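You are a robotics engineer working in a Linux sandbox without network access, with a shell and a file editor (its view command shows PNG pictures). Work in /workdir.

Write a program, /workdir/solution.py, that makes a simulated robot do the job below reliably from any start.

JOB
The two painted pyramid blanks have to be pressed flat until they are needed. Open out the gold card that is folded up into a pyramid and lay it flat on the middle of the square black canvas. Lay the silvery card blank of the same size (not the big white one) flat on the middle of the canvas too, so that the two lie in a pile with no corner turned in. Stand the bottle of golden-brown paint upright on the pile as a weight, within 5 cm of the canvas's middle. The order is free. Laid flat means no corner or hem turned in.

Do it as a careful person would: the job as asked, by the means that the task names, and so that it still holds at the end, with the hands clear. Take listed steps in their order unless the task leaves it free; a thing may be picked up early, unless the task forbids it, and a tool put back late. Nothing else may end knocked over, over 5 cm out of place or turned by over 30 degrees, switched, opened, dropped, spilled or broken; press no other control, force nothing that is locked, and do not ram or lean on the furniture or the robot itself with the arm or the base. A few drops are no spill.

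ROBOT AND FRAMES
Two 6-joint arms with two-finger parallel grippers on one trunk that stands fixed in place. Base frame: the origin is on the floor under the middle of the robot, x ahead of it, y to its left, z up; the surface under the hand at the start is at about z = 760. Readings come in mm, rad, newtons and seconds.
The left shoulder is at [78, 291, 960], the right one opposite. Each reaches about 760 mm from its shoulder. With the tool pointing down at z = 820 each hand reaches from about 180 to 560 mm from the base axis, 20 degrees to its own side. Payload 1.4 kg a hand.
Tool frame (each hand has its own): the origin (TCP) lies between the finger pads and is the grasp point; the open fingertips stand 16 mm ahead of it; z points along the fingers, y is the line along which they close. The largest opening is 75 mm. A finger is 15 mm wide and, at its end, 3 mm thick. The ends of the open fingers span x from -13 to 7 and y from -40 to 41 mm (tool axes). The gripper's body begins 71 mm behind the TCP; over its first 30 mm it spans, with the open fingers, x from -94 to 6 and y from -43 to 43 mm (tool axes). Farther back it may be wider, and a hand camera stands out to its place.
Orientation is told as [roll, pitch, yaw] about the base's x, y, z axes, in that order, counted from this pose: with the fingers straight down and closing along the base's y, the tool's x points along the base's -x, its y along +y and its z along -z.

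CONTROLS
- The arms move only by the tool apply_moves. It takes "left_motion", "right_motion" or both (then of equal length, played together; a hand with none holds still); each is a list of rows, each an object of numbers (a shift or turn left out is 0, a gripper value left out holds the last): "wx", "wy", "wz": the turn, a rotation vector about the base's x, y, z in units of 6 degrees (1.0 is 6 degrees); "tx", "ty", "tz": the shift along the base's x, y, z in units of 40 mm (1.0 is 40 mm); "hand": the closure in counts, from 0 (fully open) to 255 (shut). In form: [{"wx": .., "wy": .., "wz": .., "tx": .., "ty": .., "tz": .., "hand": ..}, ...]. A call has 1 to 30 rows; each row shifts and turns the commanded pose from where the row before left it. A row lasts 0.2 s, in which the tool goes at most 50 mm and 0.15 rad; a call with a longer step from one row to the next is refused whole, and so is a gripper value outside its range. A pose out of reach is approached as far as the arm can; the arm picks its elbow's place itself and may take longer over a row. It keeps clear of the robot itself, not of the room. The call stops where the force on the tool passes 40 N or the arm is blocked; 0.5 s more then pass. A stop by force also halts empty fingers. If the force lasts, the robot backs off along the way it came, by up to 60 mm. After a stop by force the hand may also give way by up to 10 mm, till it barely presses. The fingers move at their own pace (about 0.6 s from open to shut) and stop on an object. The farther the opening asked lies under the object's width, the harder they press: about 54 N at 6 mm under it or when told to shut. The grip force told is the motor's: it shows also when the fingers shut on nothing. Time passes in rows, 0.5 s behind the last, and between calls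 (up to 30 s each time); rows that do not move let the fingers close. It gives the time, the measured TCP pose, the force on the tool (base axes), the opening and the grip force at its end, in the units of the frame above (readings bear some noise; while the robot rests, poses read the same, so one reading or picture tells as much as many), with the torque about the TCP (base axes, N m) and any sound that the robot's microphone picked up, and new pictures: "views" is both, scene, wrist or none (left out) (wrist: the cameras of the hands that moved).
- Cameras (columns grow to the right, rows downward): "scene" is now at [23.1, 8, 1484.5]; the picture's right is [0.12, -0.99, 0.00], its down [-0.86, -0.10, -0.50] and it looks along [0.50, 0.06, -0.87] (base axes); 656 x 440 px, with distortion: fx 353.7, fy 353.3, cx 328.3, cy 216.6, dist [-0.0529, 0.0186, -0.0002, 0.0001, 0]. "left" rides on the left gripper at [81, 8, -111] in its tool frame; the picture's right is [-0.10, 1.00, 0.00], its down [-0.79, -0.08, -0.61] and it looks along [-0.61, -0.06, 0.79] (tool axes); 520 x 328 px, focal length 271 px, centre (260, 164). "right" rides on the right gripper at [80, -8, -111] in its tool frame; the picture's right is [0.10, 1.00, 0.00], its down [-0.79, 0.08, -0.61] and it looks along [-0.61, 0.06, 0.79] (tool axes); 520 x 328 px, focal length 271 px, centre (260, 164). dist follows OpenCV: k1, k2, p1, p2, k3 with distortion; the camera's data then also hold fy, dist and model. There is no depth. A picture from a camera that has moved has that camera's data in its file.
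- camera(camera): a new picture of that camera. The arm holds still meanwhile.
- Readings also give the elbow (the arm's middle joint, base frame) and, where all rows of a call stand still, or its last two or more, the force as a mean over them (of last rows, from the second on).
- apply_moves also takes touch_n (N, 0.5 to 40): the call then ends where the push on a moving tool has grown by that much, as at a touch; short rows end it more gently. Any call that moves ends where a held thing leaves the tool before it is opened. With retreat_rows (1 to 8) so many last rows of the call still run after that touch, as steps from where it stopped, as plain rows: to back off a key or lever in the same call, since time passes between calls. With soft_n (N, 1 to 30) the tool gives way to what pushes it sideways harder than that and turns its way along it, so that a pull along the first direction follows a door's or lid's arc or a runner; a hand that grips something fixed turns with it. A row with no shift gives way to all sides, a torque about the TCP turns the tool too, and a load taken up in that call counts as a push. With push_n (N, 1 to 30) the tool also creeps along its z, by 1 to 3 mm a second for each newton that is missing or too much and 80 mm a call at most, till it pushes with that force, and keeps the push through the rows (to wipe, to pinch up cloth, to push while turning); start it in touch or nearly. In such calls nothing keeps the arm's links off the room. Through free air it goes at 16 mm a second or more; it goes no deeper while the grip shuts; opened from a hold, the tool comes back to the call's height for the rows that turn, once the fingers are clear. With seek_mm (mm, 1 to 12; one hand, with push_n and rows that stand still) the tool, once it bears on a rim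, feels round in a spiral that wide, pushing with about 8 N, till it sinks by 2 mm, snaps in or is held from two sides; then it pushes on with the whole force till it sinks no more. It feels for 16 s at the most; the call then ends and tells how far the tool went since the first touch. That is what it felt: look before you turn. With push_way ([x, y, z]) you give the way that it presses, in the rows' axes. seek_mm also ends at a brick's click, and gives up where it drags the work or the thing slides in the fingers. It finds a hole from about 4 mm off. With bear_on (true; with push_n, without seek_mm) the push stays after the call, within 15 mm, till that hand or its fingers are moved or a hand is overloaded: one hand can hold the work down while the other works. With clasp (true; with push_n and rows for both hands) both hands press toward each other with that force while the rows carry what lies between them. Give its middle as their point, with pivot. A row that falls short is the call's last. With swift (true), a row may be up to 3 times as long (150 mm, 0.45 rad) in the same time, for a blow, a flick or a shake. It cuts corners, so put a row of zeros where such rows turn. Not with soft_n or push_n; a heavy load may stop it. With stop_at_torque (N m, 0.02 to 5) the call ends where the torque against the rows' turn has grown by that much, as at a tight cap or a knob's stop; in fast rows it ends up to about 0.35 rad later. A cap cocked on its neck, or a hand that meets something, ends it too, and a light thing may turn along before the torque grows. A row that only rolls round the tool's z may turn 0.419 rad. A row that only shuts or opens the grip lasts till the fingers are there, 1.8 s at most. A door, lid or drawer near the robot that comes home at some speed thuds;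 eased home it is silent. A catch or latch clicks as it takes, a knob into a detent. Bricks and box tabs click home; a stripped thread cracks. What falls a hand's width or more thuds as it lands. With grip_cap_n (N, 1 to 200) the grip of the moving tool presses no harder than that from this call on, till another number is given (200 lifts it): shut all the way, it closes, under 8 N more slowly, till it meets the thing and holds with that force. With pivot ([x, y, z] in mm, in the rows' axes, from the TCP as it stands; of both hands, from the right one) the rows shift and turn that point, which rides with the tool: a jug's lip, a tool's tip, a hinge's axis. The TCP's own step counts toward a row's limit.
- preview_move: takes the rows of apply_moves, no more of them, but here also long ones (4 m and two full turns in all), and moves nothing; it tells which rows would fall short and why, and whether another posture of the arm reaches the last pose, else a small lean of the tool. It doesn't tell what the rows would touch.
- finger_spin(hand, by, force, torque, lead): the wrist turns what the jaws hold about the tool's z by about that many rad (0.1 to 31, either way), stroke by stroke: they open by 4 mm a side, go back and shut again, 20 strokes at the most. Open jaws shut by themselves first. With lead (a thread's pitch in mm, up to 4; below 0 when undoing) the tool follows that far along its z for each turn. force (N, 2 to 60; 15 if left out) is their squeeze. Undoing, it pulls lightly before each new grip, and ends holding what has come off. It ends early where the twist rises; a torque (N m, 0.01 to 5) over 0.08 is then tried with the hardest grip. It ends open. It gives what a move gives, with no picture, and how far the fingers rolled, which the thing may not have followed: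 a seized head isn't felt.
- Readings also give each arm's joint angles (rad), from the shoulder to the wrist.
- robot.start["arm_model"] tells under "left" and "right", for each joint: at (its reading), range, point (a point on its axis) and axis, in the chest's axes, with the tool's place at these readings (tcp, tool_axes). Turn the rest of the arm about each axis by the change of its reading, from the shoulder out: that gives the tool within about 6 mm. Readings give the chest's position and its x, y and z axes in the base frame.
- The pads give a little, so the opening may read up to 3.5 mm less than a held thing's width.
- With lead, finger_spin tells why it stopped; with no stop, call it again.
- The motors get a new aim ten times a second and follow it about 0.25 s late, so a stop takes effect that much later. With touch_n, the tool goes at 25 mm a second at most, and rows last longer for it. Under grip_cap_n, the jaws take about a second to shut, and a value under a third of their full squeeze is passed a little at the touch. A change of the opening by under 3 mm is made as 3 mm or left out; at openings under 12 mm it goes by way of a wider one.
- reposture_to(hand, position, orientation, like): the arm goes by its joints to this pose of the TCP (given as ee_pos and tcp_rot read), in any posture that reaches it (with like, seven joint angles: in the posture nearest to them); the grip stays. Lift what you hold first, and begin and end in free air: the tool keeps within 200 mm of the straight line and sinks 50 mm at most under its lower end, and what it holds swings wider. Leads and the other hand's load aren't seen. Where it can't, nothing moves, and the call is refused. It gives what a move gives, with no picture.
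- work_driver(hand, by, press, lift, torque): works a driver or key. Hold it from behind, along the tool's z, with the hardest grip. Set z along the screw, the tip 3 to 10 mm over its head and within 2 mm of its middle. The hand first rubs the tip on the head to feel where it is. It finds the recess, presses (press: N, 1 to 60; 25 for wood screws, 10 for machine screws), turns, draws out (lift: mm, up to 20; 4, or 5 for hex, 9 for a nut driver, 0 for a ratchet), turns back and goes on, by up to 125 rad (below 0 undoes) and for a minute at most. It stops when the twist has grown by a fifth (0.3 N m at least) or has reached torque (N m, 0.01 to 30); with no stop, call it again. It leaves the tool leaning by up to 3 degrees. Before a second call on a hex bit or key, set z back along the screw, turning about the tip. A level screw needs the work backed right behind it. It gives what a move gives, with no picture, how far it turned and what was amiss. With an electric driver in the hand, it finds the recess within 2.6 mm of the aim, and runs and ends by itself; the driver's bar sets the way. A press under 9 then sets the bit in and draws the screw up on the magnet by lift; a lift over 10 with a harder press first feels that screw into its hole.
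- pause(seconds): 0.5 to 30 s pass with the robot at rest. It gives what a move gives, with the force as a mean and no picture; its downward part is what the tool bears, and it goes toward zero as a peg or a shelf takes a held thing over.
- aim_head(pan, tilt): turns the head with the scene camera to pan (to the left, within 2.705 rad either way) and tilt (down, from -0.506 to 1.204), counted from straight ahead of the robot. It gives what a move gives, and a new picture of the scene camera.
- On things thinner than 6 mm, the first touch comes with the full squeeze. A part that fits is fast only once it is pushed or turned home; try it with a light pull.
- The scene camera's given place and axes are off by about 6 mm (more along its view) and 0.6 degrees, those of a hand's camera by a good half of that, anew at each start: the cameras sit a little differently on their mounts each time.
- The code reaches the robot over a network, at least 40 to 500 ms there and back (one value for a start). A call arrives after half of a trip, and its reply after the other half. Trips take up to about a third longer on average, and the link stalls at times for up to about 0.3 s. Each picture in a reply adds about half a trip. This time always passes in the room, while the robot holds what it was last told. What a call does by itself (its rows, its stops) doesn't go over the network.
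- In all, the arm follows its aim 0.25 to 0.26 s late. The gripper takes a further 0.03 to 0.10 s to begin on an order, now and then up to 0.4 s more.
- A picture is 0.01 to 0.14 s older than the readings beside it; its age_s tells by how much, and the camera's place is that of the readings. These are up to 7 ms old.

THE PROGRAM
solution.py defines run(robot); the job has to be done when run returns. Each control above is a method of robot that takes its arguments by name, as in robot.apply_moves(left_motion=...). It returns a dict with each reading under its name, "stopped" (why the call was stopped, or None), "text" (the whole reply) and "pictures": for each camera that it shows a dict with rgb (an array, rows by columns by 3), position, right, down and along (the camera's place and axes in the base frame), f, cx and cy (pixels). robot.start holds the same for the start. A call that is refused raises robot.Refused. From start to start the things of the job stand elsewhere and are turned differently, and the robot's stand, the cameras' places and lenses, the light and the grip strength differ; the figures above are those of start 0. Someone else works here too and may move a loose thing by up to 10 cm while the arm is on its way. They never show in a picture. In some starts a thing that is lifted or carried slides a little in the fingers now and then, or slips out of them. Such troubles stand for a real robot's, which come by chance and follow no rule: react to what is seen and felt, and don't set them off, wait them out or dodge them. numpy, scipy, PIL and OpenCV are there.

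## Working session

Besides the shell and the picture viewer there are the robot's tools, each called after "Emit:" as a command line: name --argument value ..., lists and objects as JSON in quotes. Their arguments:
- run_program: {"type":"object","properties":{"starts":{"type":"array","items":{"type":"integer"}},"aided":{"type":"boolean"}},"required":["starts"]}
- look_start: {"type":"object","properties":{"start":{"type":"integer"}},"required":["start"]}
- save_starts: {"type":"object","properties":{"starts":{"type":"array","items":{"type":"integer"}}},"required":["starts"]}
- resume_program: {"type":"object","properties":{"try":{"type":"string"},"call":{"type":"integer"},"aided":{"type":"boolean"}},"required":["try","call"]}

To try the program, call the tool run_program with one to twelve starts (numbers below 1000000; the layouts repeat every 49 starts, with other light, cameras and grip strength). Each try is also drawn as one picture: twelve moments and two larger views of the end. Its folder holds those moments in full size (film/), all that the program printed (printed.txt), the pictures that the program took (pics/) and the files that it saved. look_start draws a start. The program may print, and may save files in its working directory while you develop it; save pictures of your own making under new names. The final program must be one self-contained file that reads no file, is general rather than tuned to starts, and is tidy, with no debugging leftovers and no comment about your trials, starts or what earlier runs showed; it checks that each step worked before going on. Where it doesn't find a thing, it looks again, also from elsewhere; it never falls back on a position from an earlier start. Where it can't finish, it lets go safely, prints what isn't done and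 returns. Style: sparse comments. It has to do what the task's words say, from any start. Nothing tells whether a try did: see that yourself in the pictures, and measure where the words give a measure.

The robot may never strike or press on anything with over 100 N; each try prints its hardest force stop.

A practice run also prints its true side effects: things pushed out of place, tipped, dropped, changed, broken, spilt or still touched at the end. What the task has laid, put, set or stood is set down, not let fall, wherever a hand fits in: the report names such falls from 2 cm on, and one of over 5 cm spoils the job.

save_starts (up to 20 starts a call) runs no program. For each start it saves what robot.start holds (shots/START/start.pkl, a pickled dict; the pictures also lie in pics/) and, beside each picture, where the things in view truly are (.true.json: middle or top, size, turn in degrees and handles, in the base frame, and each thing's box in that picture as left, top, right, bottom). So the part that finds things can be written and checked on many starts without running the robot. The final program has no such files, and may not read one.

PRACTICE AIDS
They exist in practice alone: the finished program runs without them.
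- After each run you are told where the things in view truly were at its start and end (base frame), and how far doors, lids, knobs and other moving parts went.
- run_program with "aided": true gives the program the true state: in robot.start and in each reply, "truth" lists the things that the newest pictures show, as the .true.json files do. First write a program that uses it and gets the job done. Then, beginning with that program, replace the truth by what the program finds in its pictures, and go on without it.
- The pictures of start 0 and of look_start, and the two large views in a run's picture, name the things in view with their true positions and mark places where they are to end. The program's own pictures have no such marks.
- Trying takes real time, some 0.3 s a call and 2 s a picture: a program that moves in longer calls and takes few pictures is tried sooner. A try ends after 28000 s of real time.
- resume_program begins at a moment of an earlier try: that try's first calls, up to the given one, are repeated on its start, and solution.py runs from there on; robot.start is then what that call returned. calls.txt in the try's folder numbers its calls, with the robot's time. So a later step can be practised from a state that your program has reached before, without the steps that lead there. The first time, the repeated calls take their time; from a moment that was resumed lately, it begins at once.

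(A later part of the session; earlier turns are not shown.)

```bash
cd /workdir && cat src/d_plan.py
```

```text
from c_find import *

HAND_BALLS = np.array([[0, 0, 0], [-15, 0, -35], [-44, 0, -86], [-44, 0, -130], [88, 0, -120], [35, 0, -115],
                       [-44, 0, -166]], float)
HAND_RADII = np.array([14, 28, 62, 40, 26, 20, 42, 46], float)
BOTTLE_BALLS = np.array([[0, 0, 30, 36], [0, 0, 78, 26]], float)
CLUTTER_TOP = TABLE_Z + 100
CARRY_TILT = 55.0
CARRY_Z = TABLE_Z + 42
CROSSING_LIFT = 22.0
BITE = 20.0
Stance = namedtuple("Stance", "spot R places dislike")
COST = []  #dev


def hand_balls(arm, p, R):
    """Middles of balls that enclose the hand, its camera and the motor that stands out from the wrist."""
    balls = p[..., None, :] + HAND_BALLS @ R.swapaxes(-1, -2)
    wrist = balls[..., -1, :]
    out = np.cross(R[..., 2], np.cross(UP, wrist - arm.points[0]))
    motor = wrist + 75 * out / np.linalg.norm(out, axis=-1, keepdims=True)
    return np.concatenate([balls, motor[..., None, :]], -2)


def beside_or_above(aside, balls, top):
    return (np.hypot(np.maximum(aside, 0), np.maximum(balls[..., 2] - top, 0)) - HAND_RADII).min(-1)


def hand_gaps(scene, balls):
    """A hand's distances from the robot's stand, the bottle and the other things."""
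    to_bottle = np.linalg.norm(balls[..., :2] - scene.bottle[:2], axis=-1) - BOTTLE_RADIUS
    return (beside_or_above(balls[..., 0] - STAND_FRONT, balls, STAND_TOP),
            beside_or_above(to_bottle, balls, scene.bottle[2] + 100),
            beside_or_above(scene.free_space(balls), balls, CLUTTER_TOP))


def shortfall(gaps, wanted):
    return np.maximum(wanted - gaps, 0)


def hand_obstacle(arm, p, R):
    """Balls (x, y, z, radius) round a hand at one or several places."""
    balls = hand_balls(arm, p, R).reshape(-1, 3)
    return np.c_[balls, np.resize(HAND_RADII, len(balls))]


def bottle_obstacle(feet):
    return (np.insert(feet.reshape(-1, 1, 3), 3, 0, 2) + BOTTLE_BALLS).reshape(-1, 4)


def best_apart(spots, merits):
    """Indices of a few of the best spots that lie well apart."""
    chosen = []
    for index in np.argsort(-merits):
        if merits[index] > merits.max() - 40 and all(flat_distance(spots[index], spots[i]) > 22 for i in chosen):
            chosen.append(index)
    return chosen[:6]


def choose_stance(scene, arm, stances, *obstacles):
    """The clearest and best liked of the stances in which the hand reaches all its places."""
    others = np.concatenate(obstacles)

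    def cost(stance):
        balls = hand_balls(arm, stance.places, stance.R)
        stand, _, clutter = (gaps.min() for gaps in hand_gaps(scene, balls))
        apart = (np.linalg.norm(balls[:, :, None] - others[:, :3], axis=-1) - others[:, 3]).min((0, 2)) - HAND_RADII
        crowding = shortfall(stand, 35) ** 2 / 5 + shortfall(clutter, 10) / 2 + (shortfall(apart, 40) ** 2).sum() / 20
        return stance.dislike + crowding

    for stance in sorted(stances, key=cost):
        q = arm.solve(stance.places[0], stance.R)
        paths = (arm.line(place, q=q) for place in stance.places)
        if q is not None and all(path and arm.leeway(path[-1]) > 0.18 for path in paths):
            COST[:] = [cost(stance), stance.dislike]  #dev
            return stance
    raise Trouble("a place is out of reach")


def unit(degrees):
    """A direction on the table as a complex number."""
    return np.exp(1j * np.radians(degrees))


def to_points(plane, z=0.0):
    return np.stack(np.broadcast_arrays(plane.real, plane.imag, z), -1)


def blank_rim():
    """Points round a blank and their outward normals, from the held corner, with its crease along the real axis."""
    corners = (np.array([-1 - 1j, 1 - 1j, 0, 1 + 1j, -1 + 1j]) + 1 + 1j) * CARD_HALF * unit(-45)
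    edges = list(zip(corners, np.roll(corners, -1)))
    runs = [np.linspace(a, b, round(abs(b - a) / 21.7), endpoint=False) for a, b in edges]
    rim = np.concatenate(runs)
    normal = -1j * (np.roll(rim, -1) - np.roll(rim, 1))
    return rim, normal / abs(normal)


class Carry:
    """A way to draw the silver blank onto the canvas by a corner, with no low edge running against its side."""

    SHARES = np.linspace(0, 1, 31)
    BLEND = np.maximum(1 - abs(5 * SHARES - np.arange(6)[:, None]), 0)
    RIM, NORMAL = blank_rim()

    def __init__(self, scene, arm, corner, crease, az):
        self.scene, self.arm, self.shoulder = scene, arm, complex(*arm.points[0][:2])
        self.start = complex(*(corner + CREASE * heading(crease))[:2])
        self.crease, self.az = crease, az
        riders = (blank_shape(scene.gold[None], 0.0)[0, :, 1:].reshape(-1, 3) - scene.on_silver(0, 0)) @ rot_z(crease)
        self.outline = np.r_[self.RIM, CREASE + riders[:, 0] + 1j * riders[:, 1]]
        plan = max(map(self.search, range(5)), key=lambda plan: self.merit(plan[None])[0])
        corners, turns = self.course(plan[None])
        self.turns = turns[0]
        self.grips = to_points(corners[0] + BITE * unit(az + self.turns), CARRY_Z)
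        self.grips[:, 2] += CROSSING_LIFT * self.lifts(corners[0], self.turns)
        self.bottle_gap = self.gaps(corners, turns)[1].min()
        balls, cards = self.sweep(corners, turns)
        self.swept = np.r_[balls.reshape(-1, 3), to_points(cards[..., ::4]).reshape(-1, 3)]
        self.merit(plan[None])  #dev

    def search(self, seed):
        """A good plan: the blank's turn at five stages, and its middle's offsets from the straight way at four."""
        random = np.random.default_rng(seed)
        final = random.uniform(30, 135, (1000, 1)) - self.crease
        turns = final * np.linspace(0.2, 1, 5) ** random.uniform(0.5, 4, (1000, 1))
        turns[:, :4] += random.normal(size=(1000, 1)) * [15, 20, 20, 10]
        offsets = (random.normal(size=(1000, 2, 1)) * [35, 50, 50, 35]).reshape(1000, 8)
        plans = np.c_[turns, offsets]
        for _ in range(30):
            kept = plans[np.argsort(-self.merit(plans))[:30]]
            mixes = random.normal(size=(220, 30)) / np.sqrt(30)
            plans = np.r_[kept, kept[random.integers(8, size=220)] + mixes @ (kept - kept.mean(0))
                          + random.normal(size=(220, 13))]
        return kept[0]

    def course(self, plans):
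        """The held corner's places and the blank's turns along each plan."""
        turns = plans[:, :5] @ self.BLEND[1:]
        goals = complex(*self.scene.canvas[:2]) + APEX_OFFSET * unit(self.crease - 45 + turns[:, -1:])
        offsets = (plans[:, 5:9] + 1j * plans[:, 9:]) @ self.BLEND[1:5]
        return self.start + self.SHARES * (goals - self.start) + offsets - CREASE * unit(self.crease + turns), turns

    def lifts(self, corners, turns):
        """From 0 to 1: the corner is held high only while the edges beside it cross the canvas's rim."""
        edges = self.RIM[(abs(self.RIM) > 30) & (abs(np.angle(self.RIM)) > 0.78)]
        depth = self.scene.on_canvas(to_points(corners[:, None] + unit(self.crease + turns)[:, None] * edges))
        rising = np.interp(np.maximum.accumulate(depth.max(1)), (-42, -20), (0, 1))
        return np.minimum(rising, np.interp(self.SHARES, (0.8, 1), (1, 0)))

    def sweep(self, corners, turns):
        """Where the hand passes, with its coming and going, and where the cards' rims do."""
        picks = np.r_[0, 0:31:3, 30]
        along = np.r_[-25, np.full(11, BITE), BITE - 45]
        az = self.az + turns[:, picks]
        p = to_points(corners[:, picks] + along * unit(az), CARRY_Z - 10)
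        R = rot_z(az.ravel()).reshape(*az.shape, 3, 3) @ tool(0, CARRY_TILT, 90)
        ways = unit(self.crease + turns[:, ::2, None])
        return hand_balls(self.arm, p, R), corners[:, ::2, None] + ways * self.outline

    def gaps(self, corners, turns):
        """Distances from the stand, from the bottle, of the hand from other things and of the cards from them."""
        balls, cards = self.sweep(corners, turns)
        stand, bottle, clutter = (gaps.min(1) for gaps in hand_gaps(self.scene, balls))
        brushed = abs(cards - complex(*self.scene.bottle[:2])).min((1, 2)) - BOTTLE_RADIUS
        return stand, np.minimum(bottle, brushed), clutter, self.scene.free_space(to_points(cards)).min(2)

    def merit(self, plans):
        corners, turns = self.course(plans)
        ways = unit(self.crease + turns)[..., None]
        rim = corners[..., None] + ways * self.RIM
        depth = self.scene.on_canvas(to_points(rim))
        # A low edge rides up the canvas's side only if it meets it aslant, its lifted end first.
        leading = (np.diff(rim, axis=1) * np.conj(ways[:, 1:] * self.NORMAL)).real > 0
        crossings = sum((depth[:, 1:] > doubt) & (depth[:, :-1] <= doubt) for doubt in (0, -12))
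        leading = leading | np.roll(leading, 1, -1) | np.roll(leading, -1, -1)
        climbing = crossings * leading * np.interp(abs(self.RIM), (55, 105), (0, 1))
        slant = (np.maximum(np.roll(depth, 1, -1), np.roll(depth, -1, -1)) - depth)[:, 1:] / 21.7
        snag = 200 * (climbing * shortfall(slant, 0.5) ** 4).sum((1, 2))
        # The wrist's joints limit how far the fingers can point aside of the arm.
        reach = abs(corners - self.shoulder)
        aside = wrap(self.az + turns - np.degrees(np.angle(corners - self.shoulder)))
        strain = (shortfall(aside, np.interp(reach, (220, 300, 350), (32, 10, -20)))
                  + shortfall(np.interp(reach, (220, 300, 450, 620, 710), (125, 95, 70, 36, 5)), aside)).max(1)
        way = abs(np.diff(rim[..., ::8], axis=1)).mean(2).sum(1) / 20 + abs(np.diff(turns)).sum(1) / 15
        askew = abs(wrap(self.crease + turns[:, -1] - 35 - self.scene.canvas[2], 90)) / 10
        stand, bottle, clutter, beside = self.gaps(corners, turns)
        crowding = (2 * shortfall(stand, 15) + np.minimum(shortfall(bottle, 35) / 2, 8) + shortfall(clutter, 10) / 10
                    + (shortfall(beside, 30) ** 2).mean(1) / 3)
        self.report = dict(slant=round(100 * np.where(climbing > 0.5, slant, 1)[0].min()), strain=round(strain[0]), stand=round(stand[0]), clutter=round(clutter[0]), beside=round(beside[0].min()))  #dev
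        return -(snag + 3 * strain + way + askew + crowding)
```

```bash
cd /workdir && cat src/e_job.py
```

```text
from d_plan import *

TRAVEL_Z = 945.0
SCOOP_OPENING = 30.0
SCOOP_TIP = np.array([5, -SCOOP_OPENING / 2 - 1.5, 16])
SCOOP_ROLLS = (90, 95, 86)
LIGHT_GRIPS, FULL_GRIP = (5, 3.5, 6.5), 200
PAD = np.array([-4.0, 0.0, 7.0])
SHUT_FINGERS = np.array([[6, 0, 20], [6, -48, -71], [6, 48, -71]], float)
STILL = np.zeros(3)
PEEK = TRACE = lambda *words: None  #dev


class Job:
    def __init__(self, robot):
        self.robot, self.body = robot, Body(robot)
        self.left, self.right = self.body.left, self.body.right
        self.last = self.refuted = None
        self.mount, self.failed_leans = {}, []
        self.felt_table, self.slack = TABLE_Z + 4, 14.0
        self.scoop_rolls, self.light_grips = cycle(SCOOP_ROLLS), cycle(LIGHT_GRIPS)

    # Moving and feeling

    def must(self, done):
        if not done:
            raise Trouble("a move was stopped")

    def other_hand(self, arm):
        other = self.right if arm is self.left else self.left
        return hand_obstacle(other, *other.pose())

    def travel(self, goals, **options):
        """Goes up, over and down to the poses."""
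        paths = {}
        for arm, (p, R) in goals.items():
            rises = (arm.line(top, step=25) for top in arm.points_over(arm.pose()[0], TRAVEL_Z))
            path = next(filter(None, rises), [arm.q])
            for top in arm.points_over(p, TRAVEL_Z):
                q = arm.solve(top, R)
                descent = q is not None and arm.line(p, q=q)
                if descent:
                    paths[arm] = path + arm.swing(q, path[-1]) + descent
                    break
            else:
                raise Trouble("a place is out of reach")
        self.must(self.body.play(paths, **options))

    def withdraw(self, *arms, back=0):
        """Takes the hands to their rests; where they are in each other's way, they first edge apart."""
        for _ in range(5):
            try:
                return self.travel({arm: self.rest_pose(arm, back) for arm in arms})
            except Trouble:
                for arm in arms:
                    ways = hand_balls(arm, *arm.pose())[:, None] - self.other_hand(arm)[:, :3]
                    away = min(ways.reshape(-1, 3), key=np.linalg.norm)
                    self.body.play({arm: arm.line(arm.pose()[0] + at_height(capped(away, 35), 12)) or [arm.q]})
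        raise Trouble("a hand cannot be withdrawn")

    def rest_pose(self, arm, back):
        side = 1 if arm is self.left else -1
        return np.array([260 - back, side * 470, 1050]), tool(side * 35, 15)

    def height(self, arm):
        return arm.measured(self.body.reply)[0][2]

    def touch_down(self, arm, press, **options):
        """Lowers the hand till it stops sinking, and leaves it told to go deeper by press."""
        lag = np.inf
        for _ in range(24):
            before = self.height(arm)
            if not self.body.shift(arm, -7 * UP, step=7.5) and not self.body.reply["stopped"]:
                raise Trouble("the hand cannot sink")
            level = self.height(arm)
            held = level - arm.pose()[0][2] - lag
            if before - level < 2.5 and held > 6:
                break
            lag = min(lag, level - arm.pose()[0][2])
        else:
            raise Trouble("no surface is felt")
        self.body.shift(arm, (held - press) * UP, step=5, rest=1, **options)
        for _ in range(3):
            if self.height(arm) > level + 0.8:
                self.body.shift(arm, -2 * UP, rest=1, **options)
        TRACE("touch", arm.side, "tip z", round(level + 16 * arm.pose()[1][2, 2]), "lag", round(lag), "held", round(held), "now", round(self.height(arm) - level, 1))  #dev
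        return level

    def creep(self, arm, way, level):
        """Slides a fingertip over the table in short steps, easing off where it sticks and sinking where it floats."""
        def behind():
            return (arm.pose()[0] - arm.measured(self.body.reply)[0]) @ way / np.linalg.norm(way)

        steps, usual = int(np.linalg.norm(way) / 6) + 1, behind()
        log = []  #dev
        for _ in range(steps):
            rise = 2.0 if behind() > usual + 4.5 else -1.5 if self.height(arm) > level + 0.8 else 0.0
            self.must(self.body.shift(arm, way / steps + rise * UP, step=4))
            log.append("%.0f/%.1f/%.0f" % (behind() - usual, self.height(arm) - level, np.linalg.norm(self.body.reply["right_contact_force"])))  #dev
        TRACE("creep", *log)  #dev

    # Looking

    def survey(self):
        """Clears the hands away and finds the things, if need be with the head turned elsewhere."""
        for back, pan, tilt in ((0, 0.0, 0.95), (60, -0.25, 0.85), (60, 0.25, 1.05)):
            self.withdraw(self.left, self.right, back=back)
            self.robot.aim_head(pan=pan, tilt=tilt)
            scene = self.look()
            if not scene.missing():
                self.last = scene
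                return scene
        raise Trouble("not found: " + ", ".join(scene.missing()))

    def picture(self):
        return self.robot.camera(camera="scene")["pictures"]["scene"]

    def look(self):
        return Scene(self.picture(), self.last, self.refuted)

    def hand_view(self, arm):
        reply = self.body.reply
        return View(reply["pictures"][arm.side], arm.measured(reply)[1] @ self.mount.get(arm, STILL))

    def lower_finger(self, arm, behind=0.0):
        """The point of the lower finger's tip that the hand's camera sees."""
        p, R = arm.measured(self.body.reply)
        return p + R @ [5, -self.body.opening(arm) / 2 - 1.5, 16 - behind]

    def learn_mount(self, arm):
        """Finds how the hand's camera sits from where the lower fingertip shows."""
        view, tip = View(self.body.reply["pictures"][arm.side]), self.lower_finger(arm)
        pixel = find_fingertip(view, tip, self.lower_finger(arm, 40))
        if pixel is not None:
            ray = view.ray(pixel)
            seen = view.origin + ray * np.linalg.norm(tip - view.origin) / np.linalg.norm(ray)
            self.mount[arm] = (tip - seen) @ arm.measured(self.body.reply)[1]
        TRACE("mount", np.round(self.mount.get(arm, 0), 1))  #dev

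    # Drawing the silver blank onto the canvas, with the pyramid riding on it

    def approach(self, corner, crease):
        return crease + np.clip(wrap(self.right.bearing(corner) - crease), -18, 18)

    def room_needed(self, scene, corner, crease):
        """The least shift of the silver blank that lets a finger get at its corner past the canvas."""
        rim = to_points(complex(*corner[:2]) + Carry.RIM * unit(crease))

        def cost(shift):
            lane = corner + shift - np.outer(np.arange(0, 61, 10), heading(self.approach(corner + shift, crease)))
            blocked = max(scene.on_canvas(lane).max() + 16, 0)
            reach = flat_distance(corner + shift, self.right.points[0])
            if not shift.any():
                return 1000 * (blocked + max(reach - 675, 0))
            return (np.linalg.norm(shift) + 20 * blocked + 3 * max(scene.on_canvas(rim + shift).max() + 10, 0)
                    + shortfall(scene.free_space(rim + shift).min(), 15)
                    + 2 * max(reach - 650, 0))

        return min(grid(np.arange(-40, 111, 10.0), np.arange(-100, 101, 10.0), [0]), key=cost)

    def fetch_cards(self, scene):
        body = self.body
        corner, crease = scene.on_silver(-CARD_HALF, -CARD_HALF), wrap(scene.silver[2] + 45)
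        room = self.room_needed(scene, corner, crease)
        az = self.approach(corner + room, crease)
        carry = Carry(scene, self.right, corner + room, crease, az)
        TRACE("room", room.round(), "az", round(az), "bottle gap", round(carry.bottle_gap), (carry.turns[::6] + crease).round(), carry.report)  #dev
        if carry.bottle_gap < 25 and self.move_bottle_aside(scene, carry.swept):
            return
        self.pin_silver(scene, room)
        pixel = self.hover_at_corner(corner + room, crease, self.scoop_stance(corner + room, az), not room.any())
        try:
            level = self.scoop_corner(pixel, crease, az)
            self.must(body.shift(self.left, 50 * UP))
            self.withdraw(self.left)
            self.draw_silver(scene, carry, level + 20)
        finally:
            body.shift(self.right, 2 * UP, hand=counts(16), rest=3)
            body.shift(self.right, -40 * heading(azimuth(self.right.pose()[1][:, 2])) + 4 * UP, step=10)

    def pin_silver(self, scene, room):
        """Pins the blank with the left hand; if room is needed before its corner, both hands draw it back."""
        spots = {self.left: scene.on_silver(-70, 64)}
        if room.any():
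            spots[self.right] = scene.on_silver(-66, -66)
        goals = {}
        for arm, spot in spots.items():
            tips = spot + np.array([60 * UP, STILL, room + 12 * heading(scene.silver[2]), room + 60 * UP])
            tools = [tool(arm.bearing(spot), tilt, 90) for tilt in (40, 46, 52, 58)]
            stances = [Stance(spot, R, tips - 16 * R[:, 2], 2 * rank) for rank, R in enumerate(tools)]
            R = choose_stance(scene, arm, stances, bottle_obstacle(scene.bottle)).R
            goals[arm] = spot - 16 * R[:, 2] + 42 * UP, R
        self.travel(goals, hand=SHUT)
        for arm in spots:
            level = self.touch_down(arm, 8)
        if room.any():
            self.felt_table = level + 16 * self.right.pose()[1][2, 2] + TABLE_Z - spots[self.right][2]
            self.must(self.body.play({arm: arm.line(arm.pose()[0] + room, step=8) for arm in spots}))
            self.body.shift(self.right, 45 * UP)

    def scoop_stance(self, corner, az):
        """The steeper the finger, the lower is its tip's upper edge, which has to pass under the corner."""
        roll, tip = next(self.scoop_rolls), at_height(corner + 32 * heading(az), TABLE_Z)
        stances = [tool(az, tilt, roll) for tilt in (42, 45, 48, 51, CARRY_TILT)]
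        return next((R for R in stances if self.right.solve(tip - R @ SCOOP_TIP, R) is not None), stances[-1])

    def hover_at_corner(self, corner, crease, R, from_afar):
        """Holds the open right hand over the blank's corner; gives the corner's pixel in the hand's picture."""
        arm, corner = self.right, corner + (self.felt_table - TABLE_Z) * UP
        hover = corner - R @ SCOOP_TIP - 25 * heading(azimuth(R[:, 2])) + 32 * UP
        options = dict(hand=counts(SCOOP_OPENING), rest=2, views="wrist")
        if from_afar:
            self.travel({arm: (hover, R)}, **options)
        else:
            self.must(self.body.slide(arm, hover, R, **options))
        self.learn_mount(arm)
        pixel = find_corner(self.hand_view(arm), corner, crease)
        if pixel is None:
            raise Trouble("the silver card's corner is not where it was")
        TRACE("hover corner", (self.hand_view(arm).hit(pixel, corner[2] + 2) - corner).round())  #dev
        return pixel

    def scoop_corner(self, pixel, crease, az):
        """Slides the right hand's lower finger under the corner and shuts; gives the hand's height on the table."""
        body, arm, view = self.body, self.right, self.hand_view(self.right)
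        ahead, aside = heading(az), heading(az + 90)
        miss = view.hit(pixel, self.felt_table + 3) - self.lower_finger(arm)
        for attempt in range(4):
            body.shift(arm, at_height(miss - 15 * ahead + 5.5 * aside, -5 if attempt == 0 else 0), step=8)
            level = self.touch_down(arm, 4, views="wrist")
            finger, close = self.lower_finger(arm), self.hand_view(arm)
            self.felt_table, corner = finger[2], view.hit(pixel, finger[2] + 2)
            seen = find_corner(close, corner, crease)
            if seen is not None and flat_distance(close.hit(seen, corner[2]), corner) < 18:
                view, pixel, corner = close, seen, close.hit(seen, corner[2])
            miss = corner - finger
            TRACE("miss ahead %.1f aside %.1f" % (miss @ ahead, miss @ aside), view is close)  #dev
            if 5 < miss @ ahead < 26 and abs(miss @ aside + 5.5) < 3:
                break
            body.shift(arm, 22 * UP, step=10)
        else:
            raise Trouble("the finger did not come to the silver card's corner")
        self.creep(arm, (miss @ ahead + 9) * ahead, level)
        self.must(body.shift(arm, 5 * ahead + 3 * UP, step=4))
        (p, steep), flat = arm.pose(), tool(az, CARRY_TILT, 90)
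        turned = (steep - flat) @ SCOOP_TIP
        self.must(body.slide(arm, p + turned + 9 * ahead + 3 * UP, flat, step=6))
        body.shift(arm, 4 * UP, hand=SHUT, rest=4)
        TRACE("grip", body.opening(arm))  #dev
        if not self.holds_card():
            raise Trouble("the silver card's corner was missed")
        return level + turned[2]

    def holds_card(self):
        return 0.15 < self.body.opening(self.right) < 6

    def check_unmoved(self, scene):
        view = View(self.picture())
        for name, before, now in (("canvas", scene.canvas, find_canvas(view, scene.canvas)),
                                  ("bottle", scene.bottle, find_bottle(view, TABLE_Z))):
            if now is not None and 25 < flat_distance(now, before) < 130:
                raise Trouble(f"the {name} has been moved")

    def draw_silver(self, scene, carry, z):
        body, arm = self.body, self.right
        self.check_unmoved(scene)
        self.must(body.slide(arm, at_height(arm.pose()[0], z), step=8))
        p, R = arm.pose()
        path = [arm.q]
        for grip, turn in zip(carry.grips, carry.turns):
            path += arm.line(p + grip - at_height(carry.grips[0], CARRY_Z), rot_z(turn) @ R, 16, path[-1]) or []
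        cut = CUT.pop() if CUT else 1  #dev
        path = path[:int(len(path) * cut)]  #dev
        drawn = body.play({arm: path}, rest=1)
        drawn = drawn and cut == 1  #dev
        for blank in (scene.silver, scene.gold):
            blank[2] += wrap(azimuth(arm.pose()[1][:, 2]) - azimuth(R[:, 2]))
        TRACE("carried", body.opening(arm))  #dev
        if not drawn or not self.holds_card():
            raise Trouble("the silver card was not brought all the way")
        scene = self.look()
        if scene.silver is not None and 8 < np.linalg.norm(scene.miss(scene.silver)) < 60:
            body.shift(arm, scene.miss(scene.silver), step=8)

    # Pressing and sliding the cards

    def finger_stance(self, scene, arm, spots, merits, way=STILL, *obstacles):
        """A good spot of the cards for the shut fingers, and a stance in which they can slide it the given way."""
        side, stances = 1 if arm is self.right else -1, []
        leans = list(product((30, 40, 20), (20, 40, 0, -20, 65, 90), (90, -90)))
        for index in best_apart(spots, merits):
            spot = spots[index]
            low = at_height(spot, scene.surface(spot) - 10)
            for rank, (tilt, turn, roll) in enumerate(leans):
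                R = tool(arm.bearing(spot) + side * turn, tilt, side * roll)
                places = np.array([spot + 60 * UP, low, low + way]) - 16 * R[:, 2]
< truncated lines 297-300 >
...(scene, arm, stances, bottle_obstacle(scene.bottle), self.other_hand(arm), *obstacles)

    def finger_on(self, scene, arm, stance, press):
        """Presses the shut fingers down on the cards, after a look at them from near by."""
        body, spot, R = self.body, stance.spot, stance.R
        self.failed_leans.append(R)
        over = spot + 30 * UP - 16 * R[:, 2]
        lookouts = [at_height(over + 45 * R[:, 0] - back * R[:, 2], CANVAS_Z + 165) for back in (120, 60, 0)]
        lookout = next((point for point in lookouts if arm.solve(point, R) is not None), over + 60 * UP)
        self.travel({arm: (lookout, R)}, hand=SHUT, rest=2, views="wrist")
        shift = cards_shift(self.hand_view(arm), scene.pile(), spot, lookout + SHUT_FINGERS @ R.T)
        TRACE("gold shift", arm.side, "stance", round(azimuth(R[:, 2]) - arm.bearing(spot)), round(np.degrees(np.arccos(-R[2, 2]))), None if shift is None else shift.round(), "spot", (spot - scene.middle)[:2].round(), "cost", np.round(COST), round(MATCH[-1], 2))  #dev
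        if shift is None or np.linalg.norm(shift) > 50:
            raise Trouble("the cards are not where they were")
        over += at_height(shift, 0)
        self.must(body.play({arm: arm.line(at_height(over, max(over[2], CANVAS_Z + 125)))}))
        self.must(body.slide(arm, over))
        self.must(body.slide(arm, at_height(over, scene.surface(spot) + 28 - 16 * R[2, 2]), step=7))
        self.touch_down(arm, press)
        self.failed_leans.pop()

    def slide_by(self, scene, arm, spots, merits, way):
        self.finger_on(scene, arm, self.finger_stance(scene, arm, spots, merits, way), 7)
        start = arm.measured(self.body.reply)[0]  #dev
        self.must(self.body.shift(arm, way, step=6))
        TRACE("slid", way.round(), (arm.measured(self.body.reply)[0] - start).round())  #dev

    def open_gold(self, scene):
        """A press on its middle face, just behind the apex, spreads the pyramid."""
        stance = self.finger_stance(scene, self.left, scene.on_gold(180, 18)[None], np.zeros(1))
        self.finger_on(scene, self.left, stance, 8)

    def gold_spots(self, scene, way, alone):
        """Spots for sliding the gold blank, alone or with the silver one, and their merits."""
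        spots = np.array([scene.on_gold(az, radius) for az in range(60, 301, 15) for radius in range(30, 101, 10)])
        over_silver = on_blank(scene.silver, spots)
        if alone:
            along = np.array([on_blank(scene.silver, spots + share * way) for share in np.linspace(0, 1, 5)])
            over_silver = np.maximum(-along.max(0), np.minimum(along.min(0), 20))
        margins = [over_silver, on_blank(scene.gold, spots), scene.on_canvas(spots), scene.on_canvas(spots + way)]
        off_best = np.linalg.norm(spots - scene.on_gold(180, 40), axis=1)
        return spots, 3 * np.minimum(np.min(margins, 0), 25) - off_best / 2

    def bare_silver(self, scene, way, gold_way=STILL):
        """Spots of the silver blank, and by how much each stays on the canvas and beside the gold blank."""
        spots = np.array([scene.on_silver(x, y) for x, y in grid(*[np.arange(-96, 97, 8)] * 2)])
        margins = [on_blank(scene.silver, spots), scene.on_canvas(spots), scene.on_canvas(spots + way)]
        margins += [-on_blank(scene.gold, spots - share * gold_way) for share in (0, 0.5, 1)]
        return spots, np.min(margins, 0)

    def slide_gold_alone(self, scene, way, pins, margins):
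        """The right hand pins the silver blank while the left one slides the gold one over it."""
        spots, merits = self.gold_spots(scene, way, True)
        coming = self.finger_stance(scene, self.left, spots, merits, way)
        left_hand = hand_obstacle(self.left, coming.places, coming.R)
        self.finger_on(scene, self.right, self.finger_stance(scene, self.right, pins, 4 * margins, STILL, left_hand), 9)
        self.slide_by(scene, self.left, spots, merits, way)

    # The bottle

    def bottle_stances(self, scene, goal):
        """The right hand's orientations for taking the bottle and for setting it down at the goal."""
        def stance(foot, tilt):
            cap, az = foot + CAP_Z * UP, self.right.bearing(foot)
            places = np.array([cap + 45 * UP, cap + 20 * heading(az)])
            stances = [Stance(foot, tool(az + turn, tilt), places, abs(turn) / 6) for turn in range(-30, 61, 15)]
            return choose_stance(scene, self.right, stances, self.other_hand(self.right)).R

        for tilt in (30, 38, 46, 54, 60, 64, 68, 72, 76):
            try:
                return stance(scene.bottle, tilt), stance(goal, tilt)
            except Trouble:
                continue
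        raise Trouble("the bottle is out of reach")

    def take_bottle(self, scene, R):
        """Nears the bottle's cap look by look and grips it."""
        body, arm, cap = self.body, self.right, scene.cap()
        stages = [(15, 90), (8, 0)] if scene.fallen else [(20, 65), (12, 25)] + [(7, 0)] * 5
        self.travel({arm: (cap - R @ PAD - 140 * R[:, 2], R)}, hand=0, rest=2, views="wrist")
        if arm not in self.mount:
            self.learn_mount(arm)
        for doubt, short in stages:
            shift = cap_shift(self.hand_view(arm), cap, scene.bottle_axes, doubt)
            if shift is None or np.linalg.norm(shift) > 3 * doubt:
                self.refuted = None if scene.fallen else scene.bottle
                raise Trouble("the bottle is not where it was")
            cap = cap + shift
            goal = cap - R @ PAD - short * R[:, 2]
            miss = goal - arm.measured(body.reply)[0]
            TRACE("bottle tilt", round(np.degrees(np.arccos(-R[2, 2]))), "miss", (miss @ R).round(), round(MATCH[-1], 2))  #dev
            if not short and (abs(miss @ R) < (3, 4, 4)).all():
                break
            if np.linalg.norm(miss) > 15:
                self.must(body.shift(arm, miss, step=10 + short / 8))
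            if not short:
                body.settle(arm, goal)
            body.grip(arm, 0, rest=1, views="wrist")
        body.grip(arm, SHUT, rest=4)
        TRACE("cap", body.opening(arm))  #dev
        if not self.holds_bottle():
            raise Trouble("the bottle's cap was missed")

    def holds_bottle(self):
        return 28 < self.body.opening(self.right) < 42 and self.body.reply["right_finger_force"] > 1

    def bottle_route(self, scene, goal):
        """Places for the bottle's foot: close over the table and the pile, and round other things."""
        shares = np.linspace(0, 1, 25)[:, None]
        straight = scene.bottle + shares * (goal - scene.bottle)
        bow = np.sin(np.pi * shares) * heading(azimuth(goal - scene.bottle) + 90)
        for width in (0, 30, -30, 60, -60, 100, -100):
            feet = straight + width * bow
            free = scene.free_space(feet)
            if free.min() >= min(BOTTLE_RADIUS + 10, free[0] - 5, free[-1] - 5):
                feet[:, 2] = np.interp(scene.on_canvas(feet), (-110, -70), (TABLE_Z, CANVAS_Z + 5)) + 18
                return feet
        return np.array([at_height(foot, CLUTTER_TOP + 16) for foot in straight])

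    def carry_bottle(self, places, tools):
        """Carries the bottle through the poses; if the left hand is in the way, that one gives way."""
        arm = self.right
        for _ in range(2):
            ahead, path = np.linalg.norm(places - arm.pose()[0], axis=1).argmin(), [arm.q]
            for place, R in zip(places[ahead:], tools[ahead:]):
                path += arm.line(place, R, 20, path[-1]) or []
            if self.body.play({arm: path}, grip_cap_n=FULL_GRIP):
                return self.holds_bottle()
            if self.body.reply["stopped"] or not self.holds_bottle():
                break
            self.withdraw(self.left)
            places = places + 25 * UP
        return False

    def release_bottle(self):
        """Sets the bottle down if it is still held, and backs off it."""
        body, arm = self.body, self.right
        for _ in range(4):
            try:
                if self.holds_bottle():
                    self.touch_down(arm, 3)
                    body.grip(arm, counts(48))
                break
            except Trouble:
                self.withdraw(self.left)
                body.shift(arm, -12 * heading(arm.bearing(arm.pose()[0])))
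        body.grip(arm, 0, rest=2, grip_cap_n=FULL_GRIP)
        if self.height(arm) < TRAVEL_Z - 20:
            body.shift(arm, -55 * arm.pose()[1][:, 2], step=12)

    def lead_bottle(self, scene, caps, tools, squeeze=FULL_GRIP):
        """Takes the bottle, leads its cap through the places with the hand in the orientations, and sets it down."""
        body, arm = self.body, self.right
        try:
            self.take_bottle(scene, tools[0])
            places = arm.measured(body.reply)[0] + caps - scene.cap() - (tools - tools[0]) @ PAD
            lifted = body.slide(arm, places[0], step=8, rest=2, grip_cap_n=squeeze) and self.holds_bottle()
            sag = np.clip(arm.pose()[0][2] - self.height(arm), 0, 14)
            carried = lifted and self.carry_bottle(places + sag * UP, tools)
            TRACE("bottle over", body.opening(arm), "sag", round(sag), round(arm.pose()[0][2] - self.height(arm)), "true", PEEK(self))  #dev
            if not carried:
                raise Trouble("the bottle was not brought all the way")
            body.settle(arm, at_height(places[-1], self.height(arm)))
        finally:
            self.release_bottle()

    def move_bottle(self, scene, goal):
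        first, final = self.bottle_stances(scene, goal)
        feet = self.bottle_route(scene, goal)
        self.lead_bottle(scene, feet + CAP_Z * UP, between(first, final, len(feet)))

    def stand_bottle_up(self, scene):
        """Lifts the fallen bottle in so light a grip that it swings upright, and stands it clear of the canvas."""
        cap, az = scene.cap(), azimuth(scene.bottle_axes[:, 2])
        top = at_height(cap, TABLE_Z + CAP_Z + 20)
        goal = top + max(scene.on_canvas(cap) + 60, 0) * heading(azimuth(cap - scene.middle))
        tools = [tool(az + turn, tilt) for turn, tilt in product((0, 180), range(-20, 46, 5))]
        stances = [Stance(cap, R, np.array([cap - 140 * R[:, 2], cap, goal]), 60 * abs(R[2, 0] + 0.3)) for R in tools]
        R = choose_stance(scene, self.right, stances, self.other_hand(self.right)).R
        self.lead_bottle(scene, np.linspace(top, goal, 5), np.array([R] * 5), next(self.light_grips))

    def move_bottle_aside(self, scene, busy):
        """Stands the bottle on a free place far from the busy points; False if it has no better place."""
        spots = grid(np.arange(330, 720, 15.0), np.arange(-450, 0, 15.0), [TABLE_Z])
        to_busy = np.linalg.norm(spots[:, None, :2] - busy[:, :2], axis=-1).min(1)
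        merit = (2 * np.minimum(to_busy, 140) + 3 * np.minimum(scene.free_space(spots), 75)
                 + 3 * np.minimum(-scene.on_canvas(spots), 75) - 0.2 * np.linalg.norm(spots - scene.bottle, axis=1)
                 - 3 * np.maximum(np.linalg.norm((spots - self.right.points[0])[:, :2], axis=1) - 620, 0))
        goal = spots[merit.argmax()]
        TRACE("aside to", goal)  #dev
        if flat_distance(goal, scene.bottle) < 25:
            return False
        self.move_bottle(scene, goal)
        return True

    def weigh_down(self, scene):
        """Holds the springy gold blank flat by a face off the bottle's way, and stands the bottle over its apex."""
        goal = at_height((scene.gold[:2] + scene.middle[:2]) / 2, CANVAS_Z + 2)
        feet, R = self.bottle_route(scene, goal)[-7::2], self.bottle_stances(scene, goal)[1]
        ways = np.array([180, 155, 205, 110, 250, 90, 270])
        spots = np.array([scene.on_gold(az, 72 / np.cos(np.radians(wrap(az, 90)))) for az in ways])
        merits = -abs(ways - 180) / 6 - 3 * shortfall(scene.on_canvas(spots), 20)
        stance = self.finger_stance(scene, self.left, spots, merits, STILL,
                                    bottle_obstacle(feet), hand_obstacle(self.right, feet + CAP_Z * UP, R))
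        self.finger_on(scene, self.left, stance, 5)
        self.move_bottle(scene, goal)

    # The whole job

    def undone(self, scene):
        """What is not as the job asks."""
        checks = {f"the {name} card is not on the canvas's middle": np.linalg.norm(scene.miss(blank)) > self.slack + 14
                  for name, blank in (("gold", scene.gold), ("silver", scene.silver))}
        checks["the gold card does not lie flat"] = scene.gold[3] > FLAT_HEIGHT
        checks["the bottle does not stand on the canvas's middle"] = flat_distance(scene.bottle, scene.middle) > 38
        checks["the bottle is not upright"] = scene.fallen
        return [words for words, failed in checks.items() if failed]

    def next_step(self, scene):
        to_gold, to_silver = scene.miss(scene.gold), scene.miss(scene.silver)
        piled = scene.on_canvas(scene.gold) > 50 and flat_distance(scene.gold, scene.silver) < 80
        if scene.fallen:
            return self.stand_bottle_up(scene)
        in_the_way = scene.on_canvas(scene.bottle) > -BOTTLE_RADIUS
        if in_the_way and self.move_bottle_aside(scene, scene.pile().reshape(-1, 3)):
            return
        if np.linalg.norm(to_silver) > 45 and not piled:
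            spots, margins = self.bare_silver(scene, to_silver)
            if margins.max() > 18:
                return self.slide_by(scene, self.right, spots, 2 * margins, to_silver)
            return self.fetch_cards(scene)
        if scene.gold[3] > OPEN_HEIGHT:
            return self.open_gold(scene)
        apart, together = to_gold - to_silver, (to_gold + to_silver) / 2
        pins, margins = self.bare_silver(scene, STILL, apart)
        if np.linalg.norm(apart) > self.slack + 10 and margins.max() > 14:
            TRACE("pin", (pins[margins.argmax()] - scene.middle).round(), round(margins.max()))  #dev
            self.slack = min(self.slack + 3, 32)
            return self.slide_gold_alone(scene, apart, pins, margins)
        if np.linalg.norm(together) > self.slack:
            self.slack = min(self.slack + 3, 32)
            return self.slide_by(scene, self.left, *self.gold_spots(scene, together, False), together)
        return self.weigh_down(scene)


def run(robot):
    job, undone, troubles, weighings = Job(robot), ["the things were not found"], 0, 0
    for steps_left in range(20, -1, -1):
        try:
            scene = job.survey()
            undone = job.undone(scene)
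            if flat_distance(scene.bottle, scene.middle) < 45:
                weighings += 1
            if not undone or weighings > 2 or not steps_left or troubles > 7:
                break
            job.next_step(scene)
        except (Trouble, robot.Refused) as trouble:
            print("Trouble:", trouble)
            troubles += 1
            if troubles > 9:
                break
    print("Not done: " + "; ".join(undone) if undone else "Done.")
```

```bash
cd /workdir && cat src/a_motion.py src/b_view.py src/z_dev.py
```

```text
"""Presses the two pyramid blanks flat on the canvas, under the paint bottle.

The gold pyramid stands on the silver blank, so both are drawn onto the canvas together by the silver one's corner.
There the pyramid is pressed open, the cards are slid to the middle, and the bottle is stood on them.
Each step is chosen from a new look at the table. Lengths are in mm; angles are in degrees, except those of joints.
"""
from collections import namedtuple
from functools import cached_property
from itertools import cycle, product

import cv2
import numpy as np
from scipy.optimize import least_squares  #dev
from scipy.spatial.transform import Rotation

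UP = np.array([0.0, 0.0, 1.0])
TOOL_DOWN = np.diag([-1.0, 1.0, -1.0])
JOINTS = [0, 1, 3, 4, 5, 6]
FRICTION_LAG = np.array([4, 15, 8, 6, 6, 5]) / 1000
SHUT = 255


class Trouble(Exception):
    """A step cannot be done."""


def rot(vector):
    return Rotation.from_rotvec(vector).as_matrix()


def rotvec(matrix):
    return Rotation.from_matrix(matrix).as_rotvec()


def rot_z(degrees):
    return rot(np.multiply.outer(np.radians(degrees), UP))


def heading(degrees):
    return rot_z(degrees)[:, 0]


def azimuth(vector):
    return np.degrees(np.arctan2(vector[1], vector[0]))


def wrap(degrees, period=360.0):
    return (degrees + period / 2) % period - period / 2


def at_height(point, z):
    return np.array([point[0], point[1], z], float)


def flat_distance(a, b):
    return float(np.hypot(a[0] - b[0], a[1] - b[1]))


def capped(vector, length):
    return vector * length / max(np.linalg.norm(vector), length)


def tool(az, tilt, roll=0.0):
    """Fingers leaning by tilt towards az; roll +90 puts the camera on their left."""
    return rot_z(az) @ rot([0, -np.radians(tilt), 0]) @ TOOL_DOWN @ rot_z(roll)


def between(first, final, count):
    """Orientations evenly spread from one to another."""
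    return rot(np.linspace(0, 1, count)[:, None] * rotvec(final @ first.T)) @ first


def counts(opening):
    return int(round(SHUT * (1 - opening / 75)))


class Arm:
    """One arm's kinematics, and the pose that it was last told."""

    def __init__(self, start, side):
        model = start["arm_model"][side]
        origin, axes = np.array(start["chest position"]), np.array(start["chest axes"])
        self.side = side
        self.zero = np.array(model["at"])[JOINTS]
        self.limits = np.array(model["range"])[JOINTS]
        self.points = np.array(model["point"])[JOINTS] @ axes + origin
        self.axes = np.array(model["axis"])[JOINTS] @ axes
        self.axes /= np.linalg.norm(self.axes, axis=1)[:, None]
        self.tcp = np.array(model["tcp"]) @ axes + origin
        self.frame = Rotation.from_matrix((np.array(model["tool_axes"]) @ axes).T).as_matrix()
        self.sync(start)

    def chain(self, q):
        turns = rot(self.axes * (np.asarray(q) - self.zero)[:, None])
        R, shift, points, axes = np.eye(3), np.zeros(3), [], []
        for point, axis, turn in zip(self.points, self.axes, turns):
            points.append(R @ point + shift)
            axes.append(R @ axis)
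            shift = shift + R @ (point - turn @ point)
            R = R @ turn
        return R @ self.tcp + shift, R @ self.frame, np.array(points), np.array(axes)

    def pose(self, q=None):
        return self.chain(self.q if q is None else q)[:2]

    def track(self, p, R, q, margin=0.04):
        """Joint angles for the pose, found from q on, and what they miss it by."""
        for _ in range(40):
            now, frame, points, axes = self.chain(q)
            error = np.r_[p - now, 200 * rotvec(R @ frame.T)]
            if np.linalg.norm(error) < 0.1:
                break
            jac = np.r_[np.cross(axes, now - points).T, 200 * axes.T]
            step = np.linalg.solve(jac.T @ jac + 50 * np.eye(6), jac.T @ error)
            step *= min(1, 0.5 / max(abs(step).max(), 1e-9))
            before, q = q, np.clip(q + step, self.limits[:, 0] + margin, self.limits[:, 1] - margin)
            if abs(q - before).max() < 1e-4:
                break
        return q, np.linalg.norm(error)

    def solve(self, p, R):
        """Joint angles for the pose, or None."""
        swing = -np.radians(self.bearing(p - 150 * R[:, 2]))
        for roll in (0.0, 1.5, -1.5):
            q, miss = self.track(p, R, np.array([swing, 0.6, 1.5, 0.5, 1.57, roll]))
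            if miss < 1:
                return q
        return None

    def leeway(self, q):
        return min((q - self.limits[:, 0]).min(), (self.limits[:, 1] - q).min())

    def bearing(self, point):
        return azimuth(point - self.points[0])

    def points_over(self, point, z):
        """Points over this one at a height of at least z, each nearer to the shoulder."""
        return [at_height(point - back * heading(self.bearing(point)), max(point[2], z)) for back in (0, 25, 50)]

    def measured(self, reply):
        angles = Rotation.from_euler("xyz", reply[self.side + "_tcp_rot"])
        return np.array(reply[self.side + "_ee_pos"]), angles.as_matrix() @ TOOL_DOWN

    def sync(self, reply):
        self.told = self.measured(reply)
        self.q = self.track(*self.told, np.array(reply[self.side + "_joint angles"])[JOINTS], 0)[0]
        self.lead = np.zeros(6)

    def line(self, p, R=None, step=30.0, q=None):
        """Joint angles along a straight move, or None where it leaves the reach."""
        q = self.q if q is None else q
        p0, R0 = self.pose(q)
        turn = np.zeros(3) if R is None else rotvec(R @ R0.T)
        count = int(max(np.linalg.norm(p - p0) / step, np.linalg.norm(turn) / min(0.1, step / 200))) + 1
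        path = []
        for share in np.arange(1, count + 1) / count:
            q, miss = self.track(p0 + share * (p - p0), rot(share * turn) @ R0, q)
            if miss > 2:
                return None
            path.append(q)
        return path

    def swing(self, goal, q=None):
        """Joint angles along a move by the joints."""
        q = self.q if q is None else q
        fine = [q + s * (goal - q) for s in np.linspace(0, 1, 13)]
        poses = [self.pose(each) for each in fine]
        rows = max(max(np.linalg.norm(b[0] - a[0]) / 36, np.linalg.norm(rotvec(b[1] @ a[1].T)) / 0.11)
                   for a, b in zip(poses, poses[1:]))
        count = int(12 * rows) + 1
        return [q + (i + 1) / count * (goal - q) for i in range(count)]

    def row(self, q, gain):
        """The next row, leading each joint by the lag that its friction causes."""
        self.lead = np.clip(self.lead + gain * (q - self.q), -FRICTION_LAG, FRICTION_LAG)
        self.q = q
        p, R = self.pose(q + self.lead)
        shift, turn = capped(p - self.told[0], 49), capped(rotvec(R @ self.told[1].T), 0.147)
        self.told = self.told[0] + shift, rot(turn) @ self.told[1]
        values = np.r_[shift / 40, np.degrees(turn) / 6]
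        return dict(zip(("tx", "ty", "tz", "wx", "wy", "wz"), map(float, values)))


class Body:
    """Plays joint paths on the robot and keeps its latest reply."""

    def __init__(self, robot):
        self.robot, self.reply = robot, robot.start
        self.left, self.right = Arm(robot.start, "left"), Arm(robot.start, "right")

    def play(self, paths, hand=None, rest=0, views=None, gain=4, **options):
        """True if the paths were played to their ends."""
        if any(path is None for path in paths.values()):
            raise Trouble("a pose is out of reach")
        length = max(map(len, paths.values())) + rest
        for first in range(0, length, 30):
            call = dict(options)
            for arm, path in paths.items():
                rows = [arm.row(path[min(i, len(path) - 1)], gain) for i in range(first, min(first + 30, length))]
                if hand is not None:
                    rows[0]["hand"] = hand
                call[arm.side + "_motion"] = rows
            if views and first + 30 >= length:
                call["views"] = views
            try:
                self.reply = self.robot.apply_moves(**call)
                stopped = self.reply["stopped"] or "out of reach" in self.reply["text"]
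            except self.robot.Refused:
                stopped = True
            if stopped:
                self.left.sync(self.reply)
                self.right.sync(self.reply)
                return False
        return True

    def slide(self, arm, p, R=None, step=30.0, **options):
        return self.play({arm: arm.line(p, R, step)}, **options)

    def shift(self, arm, by, step=30.0, **options):
        return self.slide(arm, arm.pose()[0] + by, None, step, **options)

    def settle(self, arm, p):
        """Nudges the hand till it reads at p, without the lead for friction, which overshoots in small moves."""
        for _ in range(8):
            miss = p - arm.measured(self.reply)[0]
            if np.linalg.norm(miss) < 2.5 or not self.shift(arm, capped(miss, 8), gain=0):
                break

    def grip(self, arm, hand, rest=3, **options):
        return self.play({arm: [arm.q]}, hand, rest, **options)

    def opening(self, arm):
        return self.reply[arm.side + "_opening"]
from a_motion import *


class View:
    """A picture with its camera."""

    def __init__(self, picture, shift=(0, 0, 0)):
        self.rgb = picture["rgb"].astype(np.float32)
        self.origin = np.array(picture["position"], float) + shift
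        self.axes = np.array([picture["right"], picture["down"], picture["along"]], float)
        self.focal = np.array([picture["f"], picture.get("fy", picture["f"])])
        self.centre = np.array([picture["cx"], picture["cy"]]) - 0.5
        self.k1, self.k2 = picture.get("dist", (0, 0))[:2]

    def bulge(self, xy):
        r2 = np.minimum((xy ** 2).sum(-1, keepdims=True), 2)
        return 1 + r2 * (self.k1 + r2 * self.k2)

    def project(self, points):
        local = (points - self.origin) @ self.axes.T
        xy = local[..., :2] / np.maximum(local[..., 2:], 1)
        return xy * self.bulge(xy) * self.focal + self.centre

    def ray(self, pixels):
        seen = xy = (np.asarray(pixels, float) - self.centre) / self.focal
        for _ in range(5):
            xy = seen / self.bulge(xy)
        return xy @ self.axes[:2] + self.axes[2]

    def hit(self, pixels, z):
        ray = self.ray(pixels)
        return self.origin + ray * (z - self.origin[2]) / ray[..., 2:]

    def mask(self, *shapes, margin=1):
        """1 where the convex faces of the shapes show, else 0."""
        mask = np.zeros(self.rgb.shape[:2], np.float32)
        for faces in shapes:
            for face in np.int32(self.project(faces).round()).reshape(-1, faces.shape[-2], 2):
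                cv2.fillConvexPoly(mask, face, 1)
        return cv2.dilate(mask, np.ones((2 * margin + 1,) * 2))

    def channel(self, weights, blur=0.7):
        return cv2.GaussianBlur(self.rgb @ np.float32(weights), (0, 0), blur)


RED, GREEN, BLUE = np.eye(3)


def sample(image, pixels):
    flat = np.float32(pixels).reshape(-1, 2)
    padded = np.resize(flat, (-(-len(flat) // 1024), 1024, 2))
    values = cv2.remap(image, padded, None, cv2.INTER_LINEAR, borderMode=cv2.BORDER_REPLICATE)
    return values.reshape(-1, *image.shape[2:])[:len(flat)].reshape(pixels.shape[:-1] + image.shape[2:])


def grid(*axes):
    return np.stack(np.meshgrid(*axes, indexing="ij"), -1).reshape(-1, len(axes))


def find_corner(view, corner, diagonal):
    """Pixel of a light card's square corner near where it is expected, or None."""
    light = view.channel(GREEN)
    pixel = view.project(corner)
    edges = [view.project(corner + 50 * heading(diagonal + turn)) - pixel for turn in (45, -45)]
    angles = [np.arctan2(e[1], e[0]) for e in edges]
    inward = np.sign(np.sin(angles[1] - angles[0]))
    steps = np.linspace(4, 44, 11)[:, None]
    for reach, pitch, gap, fan in ((75, 2.5, 2.5, 13), (3, 0.5, 1.2, 41)):
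        spots = pixel + grid(*[np.arange(-reach, reach + pitch, pitch)] * 2)
        scores = []
        for angle, side in zip(angles, (inward, -inward)):
            turned = angle + np.linspace(-0.3, 0.3, fan)
            along = np.stack([np.cos(turned), np.sin(turned)], -1)[:, None]
            across = side * gap * along[..., ::-1] * [-1, 1]
            points = spots[:, None, None] + steps * along
            step = sample(light, points + across) - sample(light, points - across)
            scores.append(np.tanh(step / 70).mean(-1).max(-1))
        best = np.argmax(scores[0] + scores[1])
        pixel = spots[best]
    return pixel if min(scores[0][best], scores[1][best]) > 0.2 else None


def find_fingertip(view, tip, knuckle):
    """Pixel of the dark fingertip near where it is expected, or None."""
    red = view.channel(RED)
    (u, v), root = np.round(view.project(tip)).astype(int), np.round(view.project(knuckle)).astype(int)
    left, top = u - 40, v - 22
    window = red[top:root[1] + 10, left:u + 30]
    dark, ground = np.percentile(window[-20:], 15), np.percentile(window[:10], 20)
    if ground < dark + 50:
        return None
    _, labels = cv2.connectedComponents(np.uint8(window < 0.6 * dark + 0.4 * ground))
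    finger = np.bincount(labels[-20:].ravel(), minlength=2)[1:].argmax() + 1
    rows, columns = np.nonzero(labels == finger)
    if len(rows) < 100:
        return None
    pixel = np.array([left + columns[rows <= rows.min() + 3].mean(), top + rows.min()])
    return pixel if np.linalg.norm(pixel - (u, v)) < 20 else None
import pickle, copy, time
np.set_printoptions(suppress=True, linewidth=200)
REC, TRUTH, LOG = [], {}, open('log.txt', 'w')
def TRACE(*w):
    print(*w, file=LOG, flush=True)
    if VERBOSE: print(*w)
def _truth():
    T, o = TRUTH, ''
    try:
        c = np.array(T['black canvas panel']['centre'][:2]); o += f"can {c} "
        for k, n in (('sil', 'top silver blank'), ('gold', 'folded gold pyramid')):
            t = T[n]; C = np.array(t['own_corners'], float)
            m = least_squares(lambda a: np.linalg.norm(C - a, axis=1) - 152.7, np.r_[C.mean(0)[:2], t['top_z'] + 1]).x
            o += f"{k} {(m[:2] - c).round()} c{np.linalg.norm(np.array(t['centre'][:2]) - c):.0f} az {azimuth(C[0] + C[1] - C[2] - C[3]):.0f} top {t['top_z'] - 760:.0f} open {t['lies_open']} "
        w = T.get('big white pyramid blank'); o += f"w {np.array(w['centre'][:2])} " if w else ''
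        b = T['gold paint bottle']; o += f"bot {np.array(b['centre'][:2]) - c} z {b['foot_top_z'][0] - 760} tilt {b['tilt']}"
    except KeyError: pass
    return o.replace('. ', ' ').replace('.]', ']')
class Spy:
    def __init__(s, robot): s.robot, s.start, s.Refused, s.n = robot, robot.start, robot.Refused, 0
    def __getattr__(s, name):
        def call(**k):
            r = getattr(s.robot, name)(**k); s.n += 1
            LAST.update(r)
            for t in r.get('truth') or []: TRUTH[t['name']] = t
            if r.get('stopped') or 'out of reach' in r['text']: TRACE('  STOP call', s.n, r.get('stopped'), [l[:200] for l in r['text'].split(chr(10)) if 'out of reach' in l])
            if r.get('pictures') and name != 'aim_head':
                import sys
                f = sys._getframe(1); names = []
                while f: names.append(f.f_code.co_name); f = f.f_back
                tag = next(n for n in names if n not in ('play', 'slide', 'shift', 'grip', 'travel', 'look', 'picture'))
                P = {c: {a: (cv2.imencode('.png', v)[1] if a == 'rgb' else v) for a, v in p.items()} for c, p in r['pictures'].items()}
                REC.append((tag, P, copy.deepcopy(TRUTH), {a: v for a, v in LAST.items() if a not in ('pictures', 'truth', 'text')}))
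                pickle.dump(REC, open('rec.pkl', 'wb'))
            SPY[0] = s.n
            return r
        return call
def PEEK(job):
    if not TRUTH: return ''
    job.robot.camera(camera='scene'); b = TRUTH.get('gold paint bottle')
    if not b: return ''
    return f"z {b['foot_top_z'][0] - 760} tilt {b['tilt']} at {np.array(b['centre'][:2]) - TRUTH.get('black canvas panel', {'centre': [0, 0]})['centre'][:2]}"
SPY, LAST = [0], {}
_look, _run = Job.look, run
def look(self):
    MATCH.clear(); s = _look(self); c = s.canvas if s.canvas is not None else np.zeros(3)
    f = lambda p: None if p is None else np.r_[p[:2] - c[:2], p[2:]].round().astype(int).tolist()
    TRACE(f'[{SPY[0]}] LOOK can', c.round(), 'sil', f(s.silver), 'gold', f(s.gold), 'bot', f(s.bottle), np.round(MATCH, 2))
    if TRUTH: TRACE('    TRUE', _truth())
    return s
Job.look = look
_print = print
def run(robot):
    global print
    def print(*w, **k):
        if not k and not VERBOSE: _print(*w, file=LOG, flush=True)
        _print(*w, **k)
    for t in robot.start.get('truth') or []: TRUTH[t['name']] = t
    _run(Spy(robot))
VERBOSE = False
CUT = None
```

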